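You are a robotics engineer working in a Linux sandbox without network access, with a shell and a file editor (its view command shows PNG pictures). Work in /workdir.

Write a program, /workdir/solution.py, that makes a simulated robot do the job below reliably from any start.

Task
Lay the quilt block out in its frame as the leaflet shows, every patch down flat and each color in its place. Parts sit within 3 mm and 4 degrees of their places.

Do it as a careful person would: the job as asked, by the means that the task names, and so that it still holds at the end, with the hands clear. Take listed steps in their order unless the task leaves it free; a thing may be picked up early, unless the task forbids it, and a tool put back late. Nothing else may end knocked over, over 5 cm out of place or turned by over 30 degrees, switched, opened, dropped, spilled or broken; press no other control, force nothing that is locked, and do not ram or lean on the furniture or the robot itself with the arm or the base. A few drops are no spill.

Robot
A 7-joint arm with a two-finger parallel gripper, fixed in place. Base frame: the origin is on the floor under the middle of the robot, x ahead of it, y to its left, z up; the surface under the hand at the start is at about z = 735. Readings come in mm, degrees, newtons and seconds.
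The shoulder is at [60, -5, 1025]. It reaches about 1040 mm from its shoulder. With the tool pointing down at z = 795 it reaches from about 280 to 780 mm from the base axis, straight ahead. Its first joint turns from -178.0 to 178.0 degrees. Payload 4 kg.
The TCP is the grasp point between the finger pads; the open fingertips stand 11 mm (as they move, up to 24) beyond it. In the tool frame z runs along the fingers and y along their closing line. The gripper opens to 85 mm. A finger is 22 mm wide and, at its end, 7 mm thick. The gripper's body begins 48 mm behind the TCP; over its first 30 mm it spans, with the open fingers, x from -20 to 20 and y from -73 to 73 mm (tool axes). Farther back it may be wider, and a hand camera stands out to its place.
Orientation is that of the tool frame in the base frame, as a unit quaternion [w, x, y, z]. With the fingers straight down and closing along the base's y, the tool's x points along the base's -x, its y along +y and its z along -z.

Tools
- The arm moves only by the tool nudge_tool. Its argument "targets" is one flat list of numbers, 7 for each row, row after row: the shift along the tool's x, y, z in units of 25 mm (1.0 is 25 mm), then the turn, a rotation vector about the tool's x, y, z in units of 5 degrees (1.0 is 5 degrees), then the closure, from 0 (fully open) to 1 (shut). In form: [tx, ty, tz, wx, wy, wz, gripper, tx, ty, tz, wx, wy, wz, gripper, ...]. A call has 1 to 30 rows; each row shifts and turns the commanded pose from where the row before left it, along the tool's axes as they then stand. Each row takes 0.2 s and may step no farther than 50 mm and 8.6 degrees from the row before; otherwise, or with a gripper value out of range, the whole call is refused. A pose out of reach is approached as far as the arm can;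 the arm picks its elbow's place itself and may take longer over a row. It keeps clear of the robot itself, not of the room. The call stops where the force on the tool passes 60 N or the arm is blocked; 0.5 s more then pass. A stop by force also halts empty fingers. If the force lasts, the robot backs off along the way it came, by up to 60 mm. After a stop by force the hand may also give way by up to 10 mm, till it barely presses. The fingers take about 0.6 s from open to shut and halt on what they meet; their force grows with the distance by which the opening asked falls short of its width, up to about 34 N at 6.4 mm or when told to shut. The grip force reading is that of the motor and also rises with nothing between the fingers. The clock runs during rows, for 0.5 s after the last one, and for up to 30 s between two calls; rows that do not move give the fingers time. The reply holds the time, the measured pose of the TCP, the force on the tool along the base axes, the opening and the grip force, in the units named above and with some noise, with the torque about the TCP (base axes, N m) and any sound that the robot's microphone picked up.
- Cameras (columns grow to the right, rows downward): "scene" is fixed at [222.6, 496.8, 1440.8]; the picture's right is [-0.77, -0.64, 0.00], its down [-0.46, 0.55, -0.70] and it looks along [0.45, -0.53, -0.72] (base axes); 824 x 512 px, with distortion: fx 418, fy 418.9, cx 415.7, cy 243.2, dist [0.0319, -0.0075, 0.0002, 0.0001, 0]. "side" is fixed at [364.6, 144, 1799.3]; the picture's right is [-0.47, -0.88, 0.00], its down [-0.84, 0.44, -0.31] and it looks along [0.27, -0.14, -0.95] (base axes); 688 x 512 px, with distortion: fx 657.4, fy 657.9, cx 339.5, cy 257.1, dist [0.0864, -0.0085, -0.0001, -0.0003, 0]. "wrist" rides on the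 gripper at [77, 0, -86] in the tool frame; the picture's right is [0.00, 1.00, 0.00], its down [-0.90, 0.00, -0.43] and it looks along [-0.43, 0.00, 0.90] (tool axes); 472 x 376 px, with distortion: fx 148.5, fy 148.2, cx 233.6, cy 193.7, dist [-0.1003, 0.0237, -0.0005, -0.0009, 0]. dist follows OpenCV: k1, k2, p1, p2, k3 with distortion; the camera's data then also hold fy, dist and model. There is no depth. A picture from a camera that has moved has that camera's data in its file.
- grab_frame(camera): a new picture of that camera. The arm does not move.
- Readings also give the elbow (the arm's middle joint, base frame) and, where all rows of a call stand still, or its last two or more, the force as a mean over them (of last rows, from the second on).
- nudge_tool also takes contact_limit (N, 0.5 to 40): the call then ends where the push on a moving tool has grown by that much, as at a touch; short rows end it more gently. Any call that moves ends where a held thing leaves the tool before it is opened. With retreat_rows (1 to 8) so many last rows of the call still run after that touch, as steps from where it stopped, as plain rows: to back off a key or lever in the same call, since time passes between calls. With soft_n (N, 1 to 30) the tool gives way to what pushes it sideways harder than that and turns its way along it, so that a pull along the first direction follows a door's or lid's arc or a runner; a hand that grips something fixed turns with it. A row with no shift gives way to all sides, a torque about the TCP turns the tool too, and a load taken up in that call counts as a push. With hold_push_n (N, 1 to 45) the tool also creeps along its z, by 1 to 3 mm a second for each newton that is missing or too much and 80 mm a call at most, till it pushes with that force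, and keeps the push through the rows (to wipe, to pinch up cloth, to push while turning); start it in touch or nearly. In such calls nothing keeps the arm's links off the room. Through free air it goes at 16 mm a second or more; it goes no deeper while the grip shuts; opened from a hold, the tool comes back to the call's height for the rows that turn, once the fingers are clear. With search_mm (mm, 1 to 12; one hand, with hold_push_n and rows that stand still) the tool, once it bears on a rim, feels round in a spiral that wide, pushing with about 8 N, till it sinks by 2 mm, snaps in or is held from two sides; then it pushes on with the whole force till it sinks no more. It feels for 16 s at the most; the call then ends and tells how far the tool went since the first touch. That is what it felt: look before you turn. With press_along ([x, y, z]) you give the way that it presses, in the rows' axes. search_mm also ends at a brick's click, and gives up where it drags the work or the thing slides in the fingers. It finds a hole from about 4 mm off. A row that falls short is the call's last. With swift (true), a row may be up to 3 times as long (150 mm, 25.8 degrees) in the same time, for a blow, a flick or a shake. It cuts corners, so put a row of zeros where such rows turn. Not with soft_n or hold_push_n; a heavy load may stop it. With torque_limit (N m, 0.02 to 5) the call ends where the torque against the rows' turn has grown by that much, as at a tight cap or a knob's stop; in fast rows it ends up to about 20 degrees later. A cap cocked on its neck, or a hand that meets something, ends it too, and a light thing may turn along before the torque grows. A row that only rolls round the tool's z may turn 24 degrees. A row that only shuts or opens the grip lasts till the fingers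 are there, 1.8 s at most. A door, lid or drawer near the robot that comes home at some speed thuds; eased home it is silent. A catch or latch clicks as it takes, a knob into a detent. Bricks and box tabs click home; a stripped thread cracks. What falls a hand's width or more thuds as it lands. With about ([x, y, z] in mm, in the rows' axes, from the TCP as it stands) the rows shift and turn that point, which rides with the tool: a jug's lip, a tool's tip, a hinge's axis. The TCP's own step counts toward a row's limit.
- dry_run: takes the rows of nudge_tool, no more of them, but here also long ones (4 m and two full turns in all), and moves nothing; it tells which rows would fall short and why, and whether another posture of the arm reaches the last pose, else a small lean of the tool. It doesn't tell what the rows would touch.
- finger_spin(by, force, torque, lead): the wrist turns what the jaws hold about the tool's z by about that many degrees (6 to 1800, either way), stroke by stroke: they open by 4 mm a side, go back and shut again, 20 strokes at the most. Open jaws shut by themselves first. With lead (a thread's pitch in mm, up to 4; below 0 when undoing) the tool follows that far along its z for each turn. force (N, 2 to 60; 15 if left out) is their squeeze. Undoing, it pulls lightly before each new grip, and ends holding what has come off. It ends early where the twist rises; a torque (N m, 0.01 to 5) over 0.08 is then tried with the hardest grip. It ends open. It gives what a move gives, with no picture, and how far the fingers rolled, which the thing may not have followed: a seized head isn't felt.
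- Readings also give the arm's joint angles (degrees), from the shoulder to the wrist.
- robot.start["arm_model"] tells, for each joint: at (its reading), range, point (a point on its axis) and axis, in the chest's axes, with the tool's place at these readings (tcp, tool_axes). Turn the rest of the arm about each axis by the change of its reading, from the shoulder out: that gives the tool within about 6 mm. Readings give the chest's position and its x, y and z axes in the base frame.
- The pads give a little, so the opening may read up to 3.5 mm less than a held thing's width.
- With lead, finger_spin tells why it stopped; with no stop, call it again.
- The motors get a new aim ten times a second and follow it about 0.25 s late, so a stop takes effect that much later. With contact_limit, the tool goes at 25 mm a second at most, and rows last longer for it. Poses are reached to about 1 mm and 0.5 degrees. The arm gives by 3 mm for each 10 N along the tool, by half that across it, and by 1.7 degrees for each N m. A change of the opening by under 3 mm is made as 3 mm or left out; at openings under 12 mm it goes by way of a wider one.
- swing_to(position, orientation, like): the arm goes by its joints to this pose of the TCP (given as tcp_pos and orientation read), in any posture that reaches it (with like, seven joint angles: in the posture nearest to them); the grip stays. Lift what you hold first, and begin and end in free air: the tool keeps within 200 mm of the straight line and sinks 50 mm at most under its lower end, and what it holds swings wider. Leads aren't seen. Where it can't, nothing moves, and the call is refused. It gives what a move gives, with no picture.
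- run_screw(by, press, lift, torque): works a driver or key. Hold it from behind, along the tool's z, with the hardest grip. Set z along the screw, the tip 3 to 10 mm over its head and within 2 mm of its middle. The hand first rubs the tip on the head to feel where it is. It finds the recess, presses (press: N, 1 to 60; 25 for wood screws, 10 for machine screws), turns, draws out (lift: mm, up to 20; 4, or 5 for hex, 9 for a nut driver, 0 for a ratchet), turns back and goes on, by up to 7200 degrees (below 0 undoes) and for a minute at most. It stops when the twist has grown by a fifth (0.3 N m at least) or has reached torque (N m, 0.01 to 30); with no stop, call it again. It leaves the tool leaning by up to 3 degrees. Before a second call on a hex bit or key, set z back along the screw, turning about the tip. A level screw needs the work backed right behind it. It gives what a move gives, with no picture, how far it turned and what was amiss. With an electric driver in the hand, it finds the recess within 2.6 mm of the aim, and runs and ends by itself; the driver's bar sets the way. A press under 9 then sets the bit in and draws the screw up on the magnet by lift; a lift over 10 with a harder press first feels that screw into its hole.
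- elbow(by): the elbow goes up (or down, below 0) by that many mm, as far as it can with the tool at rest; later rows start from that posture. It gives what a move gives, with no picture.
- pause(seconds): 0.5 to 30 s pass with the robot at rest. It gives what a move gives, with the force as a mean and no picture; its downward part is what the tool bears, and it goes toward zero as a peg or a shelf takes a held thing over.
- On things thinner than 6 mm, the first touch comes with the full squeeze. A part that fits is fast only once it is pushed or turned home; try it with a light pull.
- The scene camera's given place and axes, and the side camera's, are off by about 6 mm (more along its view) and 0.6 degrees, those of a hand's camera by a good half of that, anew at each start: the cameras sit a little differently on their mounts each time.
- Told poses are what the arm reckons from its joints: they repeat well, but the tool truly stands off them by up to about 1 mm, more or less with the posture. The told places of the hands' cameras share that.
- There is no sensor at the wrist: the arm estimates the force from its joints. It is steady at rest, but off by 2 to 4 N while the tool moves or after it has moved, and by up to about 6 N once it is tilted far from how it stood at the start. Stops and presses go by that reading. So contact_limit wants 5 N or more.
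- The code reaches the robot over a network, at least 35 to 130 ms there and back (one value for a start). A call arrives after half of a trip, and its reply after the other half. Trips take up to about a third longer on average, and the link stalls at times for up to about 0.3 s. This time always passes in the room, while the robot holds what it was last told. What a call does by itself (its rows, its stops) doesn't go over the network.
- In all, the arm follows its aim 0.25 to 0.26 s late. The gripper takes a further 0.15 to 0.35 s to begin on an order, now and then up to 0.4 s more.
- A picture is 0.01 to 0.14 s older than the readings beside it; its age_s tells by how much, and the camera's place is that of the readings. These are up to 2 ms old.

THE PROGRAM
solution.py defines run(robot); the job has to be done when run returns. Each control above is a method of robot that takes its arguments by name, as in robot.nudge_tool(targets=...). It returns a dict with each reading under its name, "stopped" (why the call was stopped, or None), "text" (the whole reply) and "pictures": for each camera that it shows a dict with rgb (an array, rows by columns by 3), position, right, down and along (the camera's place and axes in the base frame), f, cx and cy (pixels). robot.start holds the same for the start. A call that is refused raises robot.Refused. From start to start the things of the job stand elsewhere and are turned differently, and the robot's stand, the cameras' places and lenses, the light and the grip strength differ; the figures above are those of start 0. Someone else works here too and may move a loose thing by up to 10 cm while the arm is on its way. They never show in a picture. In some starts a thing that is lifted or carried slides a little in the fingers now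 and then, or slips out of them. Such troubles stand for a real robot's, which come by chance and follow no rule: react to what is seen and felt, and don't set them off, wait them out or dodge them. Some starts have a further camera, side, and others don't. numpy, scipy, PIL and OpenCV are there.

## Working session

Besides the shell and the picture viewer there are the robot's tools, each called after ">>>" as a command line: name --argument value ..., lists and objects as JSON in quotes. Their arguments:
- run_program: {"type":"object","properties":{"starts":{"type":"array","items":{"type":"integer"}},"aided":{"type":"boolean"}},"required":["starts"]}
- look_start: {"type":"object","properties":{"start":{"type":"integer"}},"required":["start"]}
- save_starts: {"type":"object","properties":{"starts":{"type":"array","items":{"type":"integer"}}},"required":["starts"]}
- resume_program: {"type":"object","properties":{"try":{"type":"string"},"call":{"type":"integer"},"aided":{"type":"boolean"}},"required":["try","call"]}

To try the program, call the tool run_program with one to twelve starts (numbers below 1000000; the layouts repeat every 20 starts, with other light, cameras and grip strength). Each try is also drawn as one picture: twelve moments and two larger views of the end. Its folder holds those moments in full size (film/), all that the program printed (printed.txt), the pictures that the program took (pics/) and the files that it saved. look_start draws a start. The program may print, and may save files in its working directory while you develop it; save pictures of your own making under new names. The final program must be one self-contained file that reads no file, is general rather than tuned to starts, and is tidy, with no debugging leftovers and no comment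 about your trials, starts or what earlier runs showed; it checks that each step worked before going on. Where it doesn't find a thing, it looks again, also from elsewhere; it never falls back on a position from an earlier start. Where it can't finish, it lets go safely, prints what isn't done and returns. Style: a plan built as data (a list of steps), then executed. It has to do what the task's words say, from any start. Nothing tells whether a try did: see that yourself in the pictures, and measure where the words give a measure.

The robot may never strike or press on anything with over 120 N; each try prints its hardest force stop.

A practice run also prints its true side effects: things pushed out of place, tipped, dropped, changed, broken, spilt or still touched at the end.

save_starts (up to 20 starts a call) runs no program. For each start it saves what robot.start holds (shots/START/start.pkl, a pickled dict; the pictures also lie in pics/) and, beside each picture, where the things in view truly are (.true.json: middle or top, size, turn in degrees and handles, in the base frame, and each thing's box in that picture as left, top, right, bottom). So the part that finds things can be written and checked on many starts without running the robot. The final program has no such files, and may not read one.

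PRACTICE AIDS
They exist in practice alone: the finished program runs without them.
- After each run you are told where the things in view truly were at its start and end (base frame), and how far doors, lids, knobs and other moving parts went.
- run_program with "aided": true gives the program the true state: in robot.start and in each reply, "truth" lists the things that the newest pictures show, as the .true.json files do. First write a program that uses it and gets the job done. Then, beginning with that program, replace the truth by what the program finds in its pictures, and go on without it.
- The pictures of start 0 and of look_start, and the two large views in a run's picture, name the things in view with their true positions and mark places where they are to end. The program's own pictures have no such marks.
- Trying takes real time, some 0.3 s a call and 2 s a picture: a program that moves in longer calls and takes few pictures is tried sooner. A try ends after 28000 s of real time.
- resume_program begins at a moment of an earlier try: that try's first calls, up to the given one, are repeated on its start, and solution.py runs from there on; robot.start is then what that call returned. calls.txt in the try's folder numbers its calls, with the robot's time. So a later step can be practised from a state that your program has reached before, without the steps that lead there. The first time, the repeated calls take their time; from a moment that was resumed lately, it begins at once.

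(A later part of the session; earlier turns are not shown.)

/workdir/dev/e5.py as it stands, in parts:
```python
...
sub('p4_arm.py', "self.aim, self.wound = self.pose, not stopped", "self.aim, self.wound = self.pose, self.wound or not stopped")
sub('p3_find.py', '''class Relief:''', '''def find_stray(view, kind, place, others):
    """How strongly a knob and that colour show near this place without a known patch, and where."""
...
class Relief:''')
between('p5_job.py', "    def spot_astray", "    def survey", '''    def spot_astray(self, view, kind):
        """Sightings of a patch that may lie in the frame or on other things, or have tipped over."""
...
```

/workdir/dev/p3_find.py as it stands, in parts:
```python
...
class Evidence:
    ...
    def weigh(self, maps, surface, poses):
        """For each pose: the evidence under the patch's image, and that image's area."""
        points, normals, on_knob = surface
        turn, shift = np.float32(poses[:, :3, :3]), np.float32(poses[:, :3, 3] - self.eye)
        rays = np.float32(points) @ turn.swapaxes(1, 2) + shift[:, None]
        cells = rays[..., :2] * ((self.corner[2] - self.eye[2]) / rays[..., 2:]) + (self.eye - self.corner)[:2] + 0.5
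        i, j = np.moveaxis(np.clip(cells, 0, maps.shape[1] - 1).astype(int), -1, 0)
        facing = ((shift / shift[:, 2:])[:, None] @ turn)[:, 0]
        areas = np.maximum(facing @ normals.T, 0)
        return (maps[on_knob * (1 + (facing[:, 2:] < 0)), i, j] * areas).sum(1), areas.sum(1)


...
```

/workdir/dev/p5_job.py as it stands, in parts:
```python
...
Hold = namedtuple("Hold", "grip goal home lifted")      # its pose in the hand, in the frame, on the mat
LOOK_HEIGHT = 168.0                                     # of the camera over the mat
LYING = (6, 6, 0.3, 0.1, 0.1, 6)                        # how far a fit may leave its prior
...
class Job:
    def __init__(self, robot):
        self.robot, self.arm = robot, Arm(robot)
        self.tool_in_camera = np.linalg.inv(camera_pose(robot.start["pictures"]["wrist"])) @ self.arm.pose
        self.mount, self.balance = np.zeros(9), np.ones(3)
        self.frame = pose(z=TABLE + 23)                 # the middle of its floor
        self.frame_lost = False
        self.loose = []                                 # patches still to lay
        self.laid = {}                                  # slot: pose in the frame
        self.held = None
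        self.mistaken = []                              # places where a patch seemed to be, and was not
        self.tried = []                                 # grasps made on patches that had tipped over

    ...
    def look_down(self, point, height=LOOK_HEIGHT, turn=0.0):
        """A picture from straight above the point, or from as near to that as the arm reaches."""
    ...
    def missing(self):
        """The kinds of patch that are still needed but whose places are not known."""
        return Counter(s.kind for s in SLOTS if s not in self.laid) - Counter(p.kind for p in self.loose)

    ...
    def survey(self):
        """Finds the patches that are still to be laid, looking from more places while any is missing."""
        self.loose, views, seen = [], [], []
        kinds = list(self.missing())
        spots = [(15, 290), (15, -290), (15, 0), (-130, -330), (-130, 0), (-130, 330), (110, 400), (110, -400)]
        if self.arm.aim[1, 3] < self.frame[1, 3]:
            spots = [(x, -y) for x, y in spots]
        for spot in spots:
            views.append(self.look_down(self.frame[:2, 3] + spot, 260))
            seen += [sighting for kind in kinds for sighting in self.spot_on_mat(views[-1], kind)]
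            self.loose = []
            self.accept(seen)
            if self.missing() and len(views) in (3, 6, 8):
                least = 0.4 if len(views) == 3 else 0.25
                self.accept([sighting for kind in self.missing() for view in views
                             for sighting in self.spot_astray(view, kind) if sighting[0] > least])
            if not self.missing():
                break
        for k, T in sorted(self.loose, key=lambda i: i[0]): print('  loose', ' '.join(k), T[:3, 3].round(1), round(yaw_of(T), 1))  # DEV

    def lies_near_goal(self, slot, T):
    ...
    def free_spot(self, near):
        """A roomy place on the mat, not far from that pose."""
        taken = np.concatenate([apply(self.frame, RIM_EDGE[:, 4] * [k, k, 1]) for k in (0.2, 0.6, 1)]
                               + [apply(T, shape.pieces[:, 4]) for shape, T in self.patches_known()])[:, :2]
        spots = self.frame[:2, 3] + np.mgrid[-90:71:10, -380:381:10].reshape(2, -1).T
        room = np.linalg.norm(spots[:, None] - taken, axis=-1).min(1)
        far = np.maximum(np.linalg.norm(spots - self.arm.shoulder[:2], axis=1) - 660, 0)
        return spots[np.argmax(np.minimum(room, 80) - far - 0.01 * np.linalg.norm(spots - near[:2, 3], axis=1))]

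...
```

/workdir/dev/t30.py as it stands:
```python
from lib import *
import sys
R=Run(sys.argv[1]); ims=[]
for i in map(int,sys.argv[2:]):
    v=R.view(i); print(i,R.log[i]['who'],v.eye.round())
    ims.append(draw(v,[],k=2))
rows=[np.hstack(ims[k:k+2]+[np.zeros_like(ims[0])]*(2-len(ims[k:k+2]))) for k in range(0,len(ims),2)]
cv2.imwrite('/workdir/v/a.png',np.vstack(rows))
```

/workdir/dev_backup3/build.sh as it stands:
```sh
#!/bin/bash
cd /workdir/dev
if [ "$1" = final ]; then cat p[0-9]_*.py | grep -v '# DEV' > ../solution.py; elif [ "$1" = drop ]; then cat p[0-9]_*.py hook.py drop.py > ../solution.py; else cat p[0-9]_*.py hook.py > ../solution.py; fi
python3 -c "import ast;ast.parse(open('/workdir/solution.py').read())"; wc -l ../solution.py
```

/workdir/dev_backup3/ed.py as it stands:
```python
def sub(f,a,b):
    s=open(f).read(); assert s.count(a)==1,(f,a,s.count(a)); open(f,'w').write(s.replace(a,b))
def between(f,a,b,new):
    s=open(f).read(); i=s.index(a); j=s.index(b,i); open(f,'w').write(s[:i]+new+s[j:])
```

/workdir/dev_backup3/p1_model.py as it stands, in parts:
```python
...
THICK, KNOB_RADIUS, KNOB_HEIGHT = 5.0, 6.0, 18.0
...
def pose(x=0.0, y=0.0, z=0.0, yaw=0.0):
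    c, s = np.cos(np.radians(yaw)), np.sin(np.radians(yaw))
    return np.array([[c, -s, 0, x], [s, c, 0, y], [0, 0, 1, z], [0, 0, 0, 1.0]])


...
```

```bash
cd /workdir/dev; python3 story.py 013 | grep -v "arch *$\|curve *$" | cut -c1-1300
```

```text
== 013_start20
| !frame's seams are not clear in pictures
#64 DROP near navy arch | odd[560,63,775]t0 | #74 study err 1,-0,-4 true t0 found t7 q0.59 ref t0 0.86 | !did not lie flat
#84 DROP right navy arch | odd[669,56,775]t0 | #94 study err -0,0,-5 true t0 found t3 q0.65 ref t0 0.91 | !did not lie flat
#104 DROP far cream curve | odd[634,-74,768]t107 | #113 study err -1,-1,-1 true t107 found t111 q1.01 RIGHT[0,55,0] | !did not lie flat
#118 DROP far cream curve | odd[544,-166,769]t15 | #128 study err -0,1,-0 true t15 found t16 q0.96 ref t15 0.98 | !did not lie flat
#137 DROP left cream curve | odd[598,-56,772]t7 | #147 study err 0,1,-1 true t7 found t9 q0.9 ref t7 0.93 | !did not lie flat
#151 DROP left cream curve | odd[596,145,759]t29 | #161 study err -0,-0,-0 true t29 found t20 q0.98 ref t32 0.87 | !did not lie flat
#171 DROP near cream curve | odd[538,-63,774]t5 | #184 study err -1,1,0 true t5 found t4 q0.91 ref t5 0.89 | !did not lie flat
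#197 DROP right cream curve | odd[583,-43,768]t104 | #209 study err -0,-0,3 true t104 found t109 q0.99 RIGHT[0,55,0] | !did not lie flat
== 013_start21
#31 DROP far navy arch | odd[709,38,774]t4 | #41 study err -1,1,-3 true t4 found t3 q0.77 ref t5 0.94 | !did not lie flat | #49 study err -1,1,-3 true t0 found t3 q0.77 ref t0 0.92
#54 DROP left navy arch | odd[695,-119,775]t0 | #64 study err -4,-2,-2 true t0 found t10 q0.7 ref t0 0.9 | !did not lie flat
#83 DROP right navy arch | odd[633,-53,773]t3 | #93 study err -0,1,-3 true t3 found t6 q0.78 ref t3 0.85 | !did not lie flat
#116 DROP left cream curve | odd[630,42,768]t104 | #125 study err -0,1,2 true t104 found t116 q1.05 RIGHT[0,55,0] | !did not lie flat
#129 DROP left cream curve | odd[629,61,772]t8 | #139 study err 0,0,-0 true t8 found t10 q0.95 ref t6 0.95 | !did not lie flat
#148 DROP near cream curve | odd[563,-8,773]t6 | #158 study err -1,-1,-1 true t6 found t4 q0.94 ref t7 0.96 | !did not lie flat
#162 DROP near cream curve | odd[590,0,768]t104 | #171 study err -1,0,2 true t104 found t112 q1.06 RIGHT[0,55,0] | !did not lie flat
#180 DROP right cream curve | odd[605,82,779]t55 | #192 study err -1,1,1 true t55 found t42 q0.8 ref t56 0.84 RIGHT[0,36,0] | !did not lie flat
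#196 DROP right cream curve | odd[614,145,769]t17 | #205 study err -0,0,-1 true t17 found t12 q0.99 ref t16 0.94 | !did not lie flat
== 013_start29
#41 DROP left navy arch | odd[710,-119,775]t0 | #51 study err -1,-3,-6 true t0 found t3 q0.71 ref t1 0.93 | !did not lie flat
#60 DROP near navy arch | odd[527,-40,782]t101 | #69 study err -1,-0,-1 true t101 found t102 q0.77 RIGHT[0,55,0] | !fingers met something on their way down | #78 study err -1,-1,0 true t101 found t102 q0.77 RIGHT[0,0,0] | !did not lie flat | odd[693,-192,764]t90 | #87 study err -2,-1,-1 true t90 found t93 q1.03 RIGHT[0,55,0] | !did not lie flat
#96 DROP right navy arch | odd[637,-98,775]t0 | #106 study err -1,3,-3 true t0 found t5 q0.7 ref t0 0.96 | !did not lie flat
#120 DROP far cream curve | odd[612,136,771]t17
#130 DROP left cream curve | odd[629,30,769]t90 | #139 study err -0,-1,-5 true t17 found t14 q0.23 | !is no longer where it was | #149 study err -0,-1,-2 true t90 found t77 q1.02 RIGHT[0,55,0] | !did not lie flat | #162 study err -0,-2,-2 true t17 found t15 q0.93 ref t16 0.91 | !did not lie flat
#176 DROP near cream curve | odd[603,-158,755]t90 | #185 study err 0,-1,-3 true t90 found t85 q1.11 RIGHT[0,0,0] | !did not lie flat | odd[622,-194,755]t90 | #194 study err -2,-1,-2 true t90 found t95 q1.12 RIGHT[0,55,0] | !did not lie flat
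#207 DROP right cream curve | odd[627,-111,775]t0 | #217 study err -1,-2,-3 true t0 found t2 q0.73 ref t1 0.96 | !did not lie flat
== 013_start41
#41 DROP left navy arch | odd[666,-125,757]t168 | #50 study err 0,2,-0 true t168 found t167 q0.79 RIGHT[32,0,0] | !did not lie flat
#60 DROP near navy arch | #70 study err 106,103,-11 true t0 found t2 q0.78 ref t0 0.81 | !did not lie flat
#90 DROP far cream curve | odd[566,209,753]t110 | #99 study err -0,0,2 true t110 found t125 q1.04 RIGHT[0,0,0] | !did not lie flat | odd[687,209,755]t90 | #108 study err -0,1,-2 true t90 found t96 q1.13 RIGHT[0,55,0] | !did not lie flat
#112 DROP far cream curve | odd[692,141,770]t16 | #121 study err 1,-0,-1 true t16 found t13 q0.94 ref t16 0.89 | !did not lie flat
#130 DROP left cream curve | odd[559,-136,771]t17
#135 DROP left cream curve | #149 study err 1,1,-0 true t17 found t17 q0.94 ref t16 0.91 | !did not lie flat
#173 DROP right cream curve | odd[628,-49,767]t110 | #182 study err -0,3,0 true t110 found t124 q0.9 RIGHT[0,0,0] | !did not lie flat | odd[632,-191,755]t90 | #191 study err -0,-0,-1 true t90 found t96 q1.13 RIGHT[0,55,0] | !did not lie flat
== 013_start43
#40 DROP left navy arch | #54 study err 46,170,0 true t0 found t10 q0.82 ref t11 0.93 | !did not lie flat
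#58 DROP near navy arch | #68 study err 120,58,-18 true t0 found t15 q0.82 ref t15 0.92 | !did not lie flat
#77 DROP right navy arch | odd[639,160,768]t13 | #87 study err 0,-2,-3 true t13 found t11 q0.81 ref t13 0.95 | !did not lie flat
#97 DROP far cream curve | odd[616,-125,774]t20 | #106 study err -0,1,-1 true t20 found t19 q0.87 ref t21 0.96 | !did not lie flat
#120 DROP left cream curve | odd[619,-21,768]t104 | #129 study err 0,0,3 true t104 found t110 q1.0 RIGHT[0,55,0] | !did not lie flat
#133 DROP left cream curve | odd[626,177,760]t4 | #142 study err 0,-0,-1 true t4 found t6 q0.83 ref t4 0.98 | !did not lie flat
#151 DROP near cream curve | odd[572,-86,775]t0 | #161 study err -2,-0,-1 true t0 found t1 q0.86 ref t0 0.94 | !did not lie flat
#183 DROP right cream curve | odd[629,-53,772]t7 | #193 study err -1,-1,0 true t7 found t6 q0.92 ref t8 0.96 | !did not lie flat
== 013_start46
| !frame's seams are not clear in pictures
#43 DROP far navy arch | odd[665,17,775]t0 | #58 study err -1,-2,-5 true t0 found t2 q0.73 ref t0 0.9 | !did not lie flat
#93 DROP near navy arch | odd[486,174,758]t5 | #107 study err 2,-2,-5 true t5 found t6 q0.81 ref t6 0.93 | !did not lie flat
#122 DROP right navy arch | odd[634,110,775]t0 | #137 study err -3,0,-4 true t0 found t6 q0.58 ref t0 0.86 | !did not lie flat
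#153 DROP far cream curve | odd[587,138,772]t19 | #168 study err 1,-2,-2 true t19 found t17 q0.89 ref t20 0.94 | !did not lie flat
#178 DROP far cream curve | odd[558,176,755]t115
#203 DROP left cream curve | odd[574,49,768]t104 | #218 study err -1,-1,2 true t104 found t113 q1.03 RIGHT[0,55,0] | !did not lie flat | #236 study err 1,-1,1 true t115 found t127 q1.03 RIGHT[0,0,0] | !did not lie flat | odd[492,214,755]t90
```

```bash
cd /workdir/dev; sed -n 1,45p ../runs/013_start46/dev.txt | cut -c1-200; python3 t30.py 013_start46 13 14 15 16
```

```text
    [pic 0]    [pic 1]    [pic 2]    [pic 3]    [pic 4]    [pic 5]Setback in 'find the frame': the frame's seams are not clear in the pictures
    [pic 6]    [pic 7]    [pic 8]    [pic 9]    [pic 10]    [pic 11]calibrated [-1.5   0.86  0.2   0.17 -0.24 -0.08  0.   -0.59 -0.05] [574.11   6.46 754.57] [-0.02  0.01  0.36] 0.9814020028612304 [1.
    [pic 12]    frame [ 0.21  0.18  0.26  0.05  0.03 -0.02] 1.0 140 140
floor 4.330508136185244 758.9 [-1.5   2.73 -3.71]
    [pic 13]    [pic 14]    [pic 15]    [pic 16]    [pic 17]    [pic 18]    [pic 19]    [pic 20]  loose arch navy [ 755.  -212.   749.9] -1.7
  loose arch navy [678.3 217.7 749.9] -2.7
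  loose arch navy [ 679.9 -212.6  749.9] 3.3
  loose arch navy [754.4 217.9 750. ] 2.3
  loose corner square pink [748.9 337.6 749.9] 5.2
  loose corner square pink [678.4 397.7 749.9] -5.5
  loose corner square teal [ 640.8 -322.7  749.9] -3.1
  loose corner square teal [ 635.9 -393.3  749.9] 3.5
  loose curve cream [ 596.4 -213.3  749.9] 2.4
  loose curve cream [593.4 217.3 749.9] -1.7
  loose curve cream [ 531.5 -213.3  749.9] -2.4
  loose curve cream [528.5 216.2 749.9] 3.2
  loose large square yellow [ 742.6 -357.9  749.9] 49.3
  loose triangle pink [ 545.7 -327.6  749.9] -1.6
  loose triangle pink [ 526.2 -397.7  749.9] -177.6
  loose triangle teal [663.9 327.3 749.9] 2.1
  loose triangle teal [543.6 332.8 749.9] -92.8
far left teal corner square
    [pic 21]  above 1 1.0
    [pic 22]  examine [ 636.05 -392.86  749.14] 0.3 1.0 38
  grasp 0.2 lean 0 twist -67.0 at [ 636.02 -392.91  749.62] from above [-0.05 -0.07 -0.32  0.    0.   -0.18]
  width 12.0 [ 0.99  0.2  -0.72  0.02  0.17  0.2 ]
    [pic 23] TRUE held [ 99.69 250.07 -50.84] yaw 4.7 tilt 0    held still [ 0.03 -0.01  0.01] 1.0 4 moved [ 0.13 -0.04  0.18] 1.0 4
    frame [ 0.14 -0.16  0.14  0.04  0.01 -0.02] 1.0 64 64
  touch entry [-2.75 -2.75] 3.2 off [ 0.22  0.39 -0.42 -0.21 -0.12 -0.11] 2.6
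  slid [-0.17 -0.12  0.    0.    0.   -0.11] z 0.1
    [pic 24]    [pic 25]    frame [-0.08  0.29  0.35  0.06 -0.    0.03] 1.0 127 127
  check [0.29 0.24 0.05] 0.97 free [-0.75  0.37  0.07] 0.94 rise -1.1 OFF [0.82 0.82] [1.16 0.07] crowd -0.1
near left pink corner square
    [pic 26]  above 1 1.0
    [pic 27]  examine [748.73 337.19 749.42] 0.8 1.0 35
  grasp 1.8 lean 12 twist 24.0 at [748.78 337.25 749.8 ] from above [-0.03  0.06 -0.12 -0.01  0.01  0.03]
  width 12.0 [-0.34  0.36  0.08 -0.05  0.01  0.04]
    [pic 28] TRUE held [ 0.47 -1.28 -0.7 ] yaw -0.6 tilt 0    held still [-0.06 -0.24  0.03] 1.0 6 moved [-0.41 -0.31  0.32] 1.0 6
    frame [-0.24  0.97 -0.15  0.    0.05  0.01] 1.0 117 117
  touch entry [ 3.   -2.75] 3.0 off [ 0.38 -0.24 -0.6   0.01 -0.06  0.15] 3.2
  slid [ 0.42 -0.32  0.   -0.    0.    0.03] z 1.3
    [pic 29]    [pic 30]    frame [ 0.14 -0.07 -0.31  0.03 -0.03  0.04] 1.0 123 123
  check [-0.56  0.43  0.09] 0.97 free [-0.41 -0.06 -0.05] 0.97 rise -0.5 OFF [-0.84  0.81] [1.17 0.12] crowd -0.07
near right teal corner square
    [pic 31]  above 1 0.95
13 ['look_down', 'survey', 'execute', 'run'] [ 589. -281. 1010.]
14 ['look_down', 'survey', 'execute', 'run'] [ 588.  297. 1010.]
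15 ['look_down', 'survey', 'execute', 'run'] [ 589.    7. 1009.]
16 ['look_down', 'survey', 'execute', 'run'] [ 442.  338. 1009.]
```

View /workdir/v/a.png

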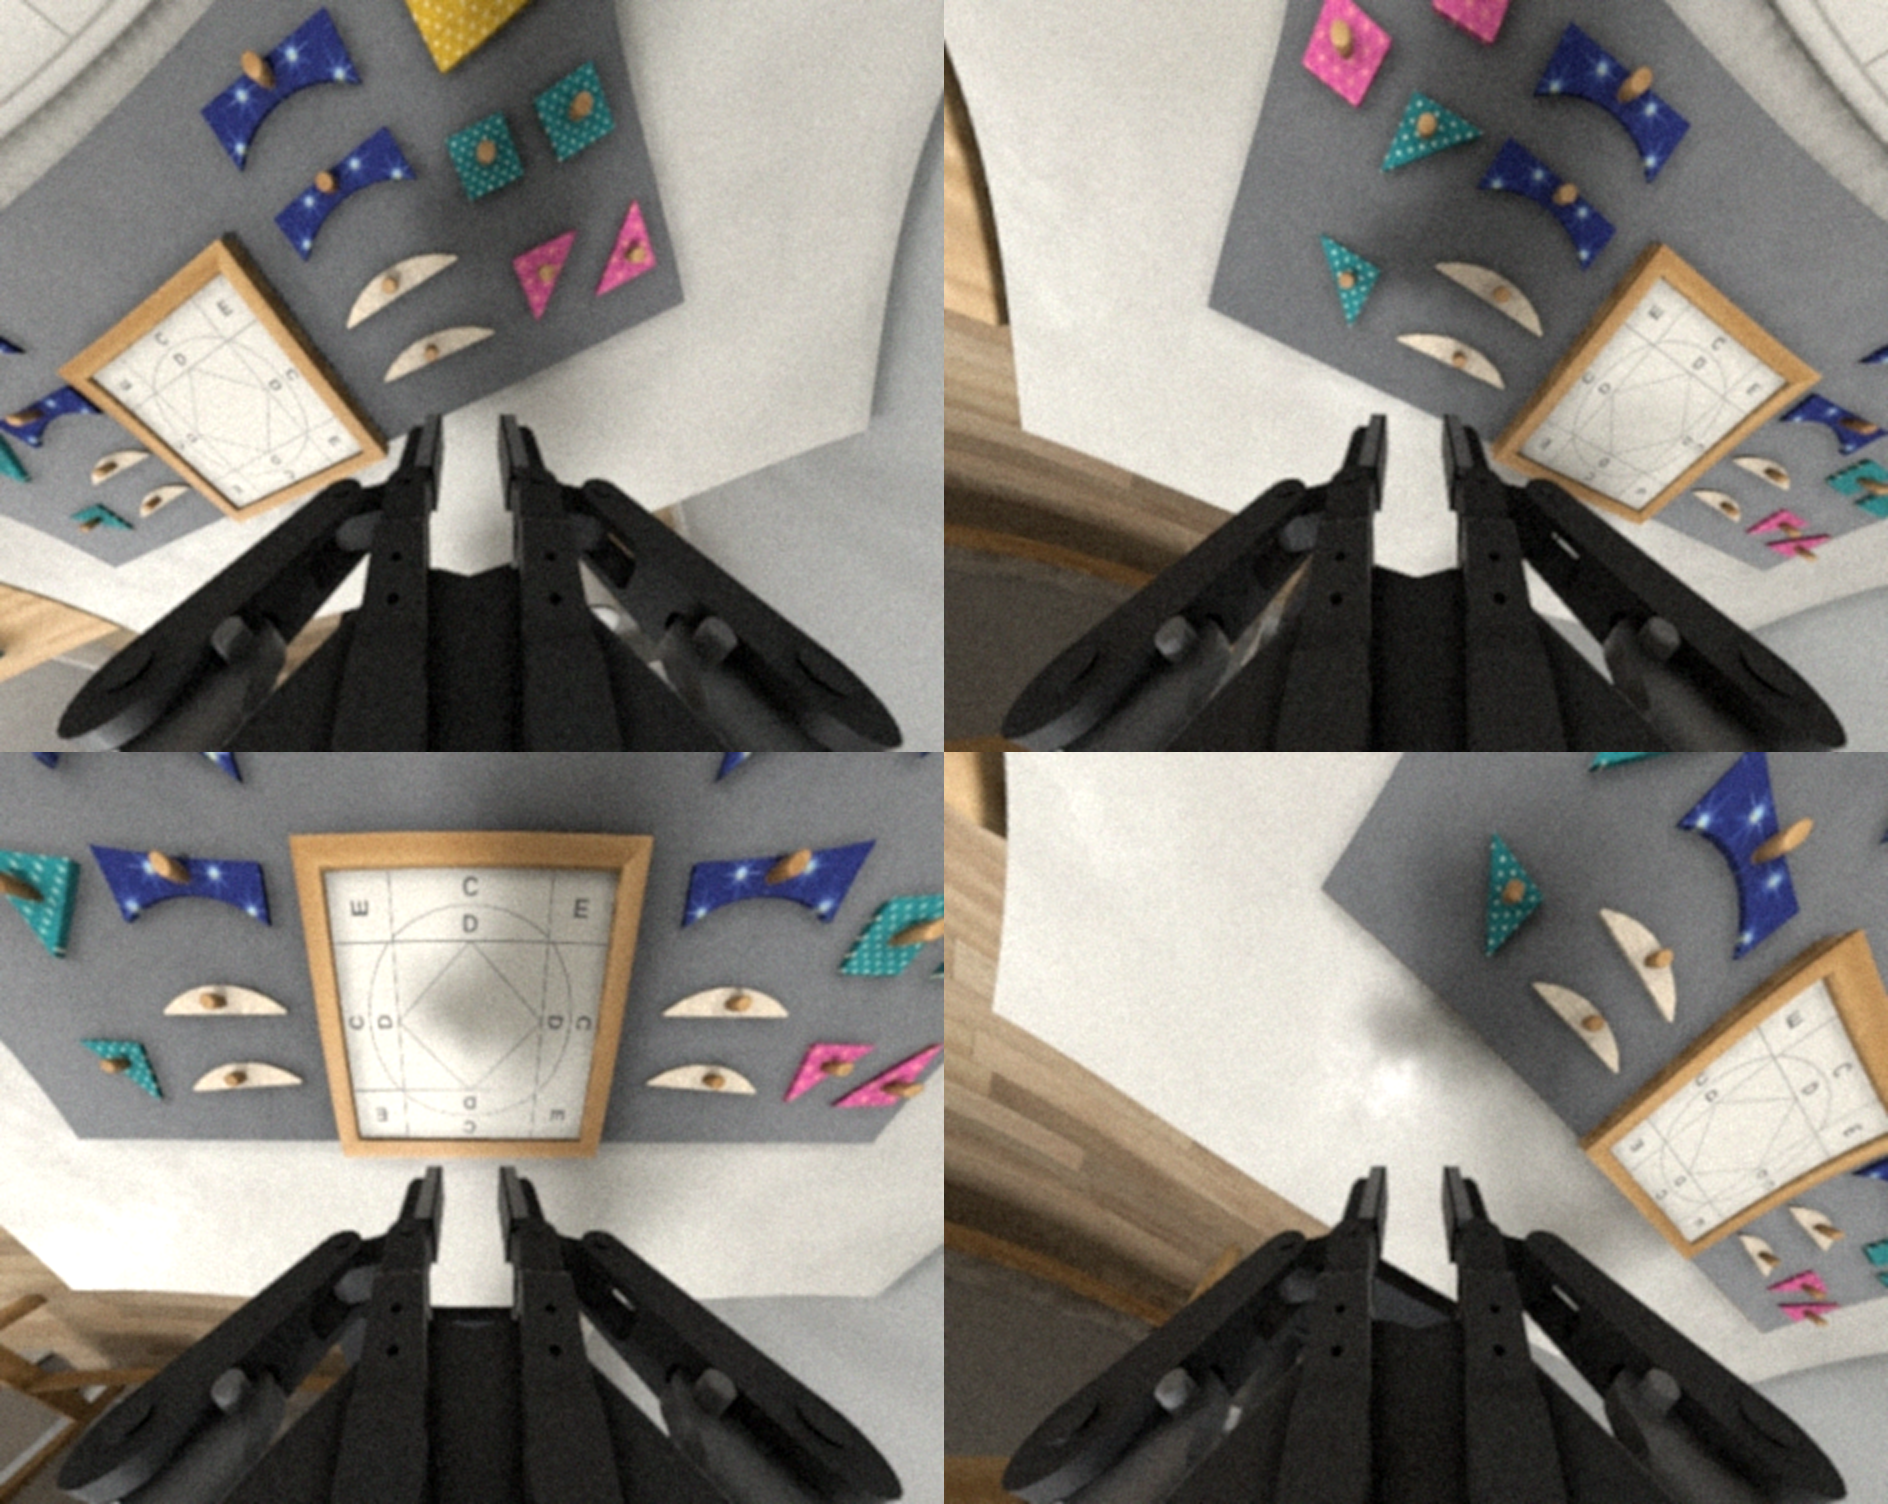

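```bash
cd /workdir/dev; cat > e6.py <<'EOF'
from ed import *
sub('p3_find.py', "np.clip(cells, 0, maps.shape[1] - 1).astype(int)", "np.clip(cells, 0, min(maps.shape[1:]) - 1).astype(int)")
sub('p5_job.py', '''        spots = [(15, 290), (15, -290), (15, 0), (-130, -330), (-130, 0), (-130, 330), (110, 400), (110, -400)]
        if self.arm.aim[1, 3] < self.frame[1, 3]:
            spots = [(x, -y) for x, y in spots]
        for spot in spots:
            views.append(self.look_down(self.frame[:2, 3] + spot, 260))
''', '''        side = -1 if self.arm.aim[1, 3] < 0 else 1
        for x, y in LOOKOUTS:
            views.append(self.look_down((x, side * y), 260))
''')
sub('p5_job.py', '''            if not self.missing():
                break
        for k, T''', '''            if not self.missing():
                break
        self.mat_places += [p.pose[:2, 3] for p in self.loose if p.pose[2, 3] < self.mat + THICK + 2]
        for k, T''')
sub('p5_job.py', '''LOOK_HEIGHT = 168.0 ''', '''LOOKOUTS = [(645, 290), (645, -290), (645, 0), (500, -330), (500, 0), (500, 330), (740, 400), (740, -400)]
LOOK_HEIGHT = 168.0 ''')
sub('p5_job.py', '''        self.mistaken = []   ''', '''        self.mat_places = []                            # where patches were seen lying on the mat
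        self.mistaken = []   ''')
sub('p5_job.py', '''        spots = self.frame[:2, 3] + np.mgrid[-90:71:10, -380:381:10].reshape(2, -1).T
''', '''        places = np.array(self.mat_places + [near[:2, 3]])
        (x0, y0), (x1, y1) = np.percentile(places, [10, 90], axis=0)
        spots = np.mgrid[x0:x1 + 1:10, y0:y1 + 1:10].reshape(2, -1).T
''')
EOF
python3 e6.py; grep -n "def free_spot" -A12 p5_job.py; ./build.sh
```

```text
456:    def free_spot(self, near):
457-        """A roomy place on the mat, not far from that pose."""
458-        taken = np.concatenate([apply(self.frame, RIM_EDGE[:, 4] * [k, k, 1]) for k in (0.2, 0.6, 1)]
459-                               + [apply(T, shape.pieces[:, 4]) for shape, T in self.patches_known()])[:, :2]
460-        places = np.array(self.mat_places + [near[:2, 3]])
461-        (x0, y0), (x1, y1) = np.percentile(places, [10, 90], axis=0)
462-        spots = np.mgrid[x0:x1 + 1:10, y0:y1 + 1:10].reshape(2, -1).T
463-        room = np.linalg.norm(spots[:, None] - taken, axis=-1).min(1)
464-        far = np.maximum(np.linalg.norm(spots - self.arm.shoulder[:2], axis=1) - 660, 0)
465-        return spots[np.argmax(np.minimum(room, 80) - far - 0.01 * np.linalg.norm(spots - near[:2, 3], axis=1))]
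466-
467-    def put_back(self, height=CRUISE):
468-        """Sets the held patch down at its place on the mat, or else on the nearest free part of it."""
1574 ../solution.py
```

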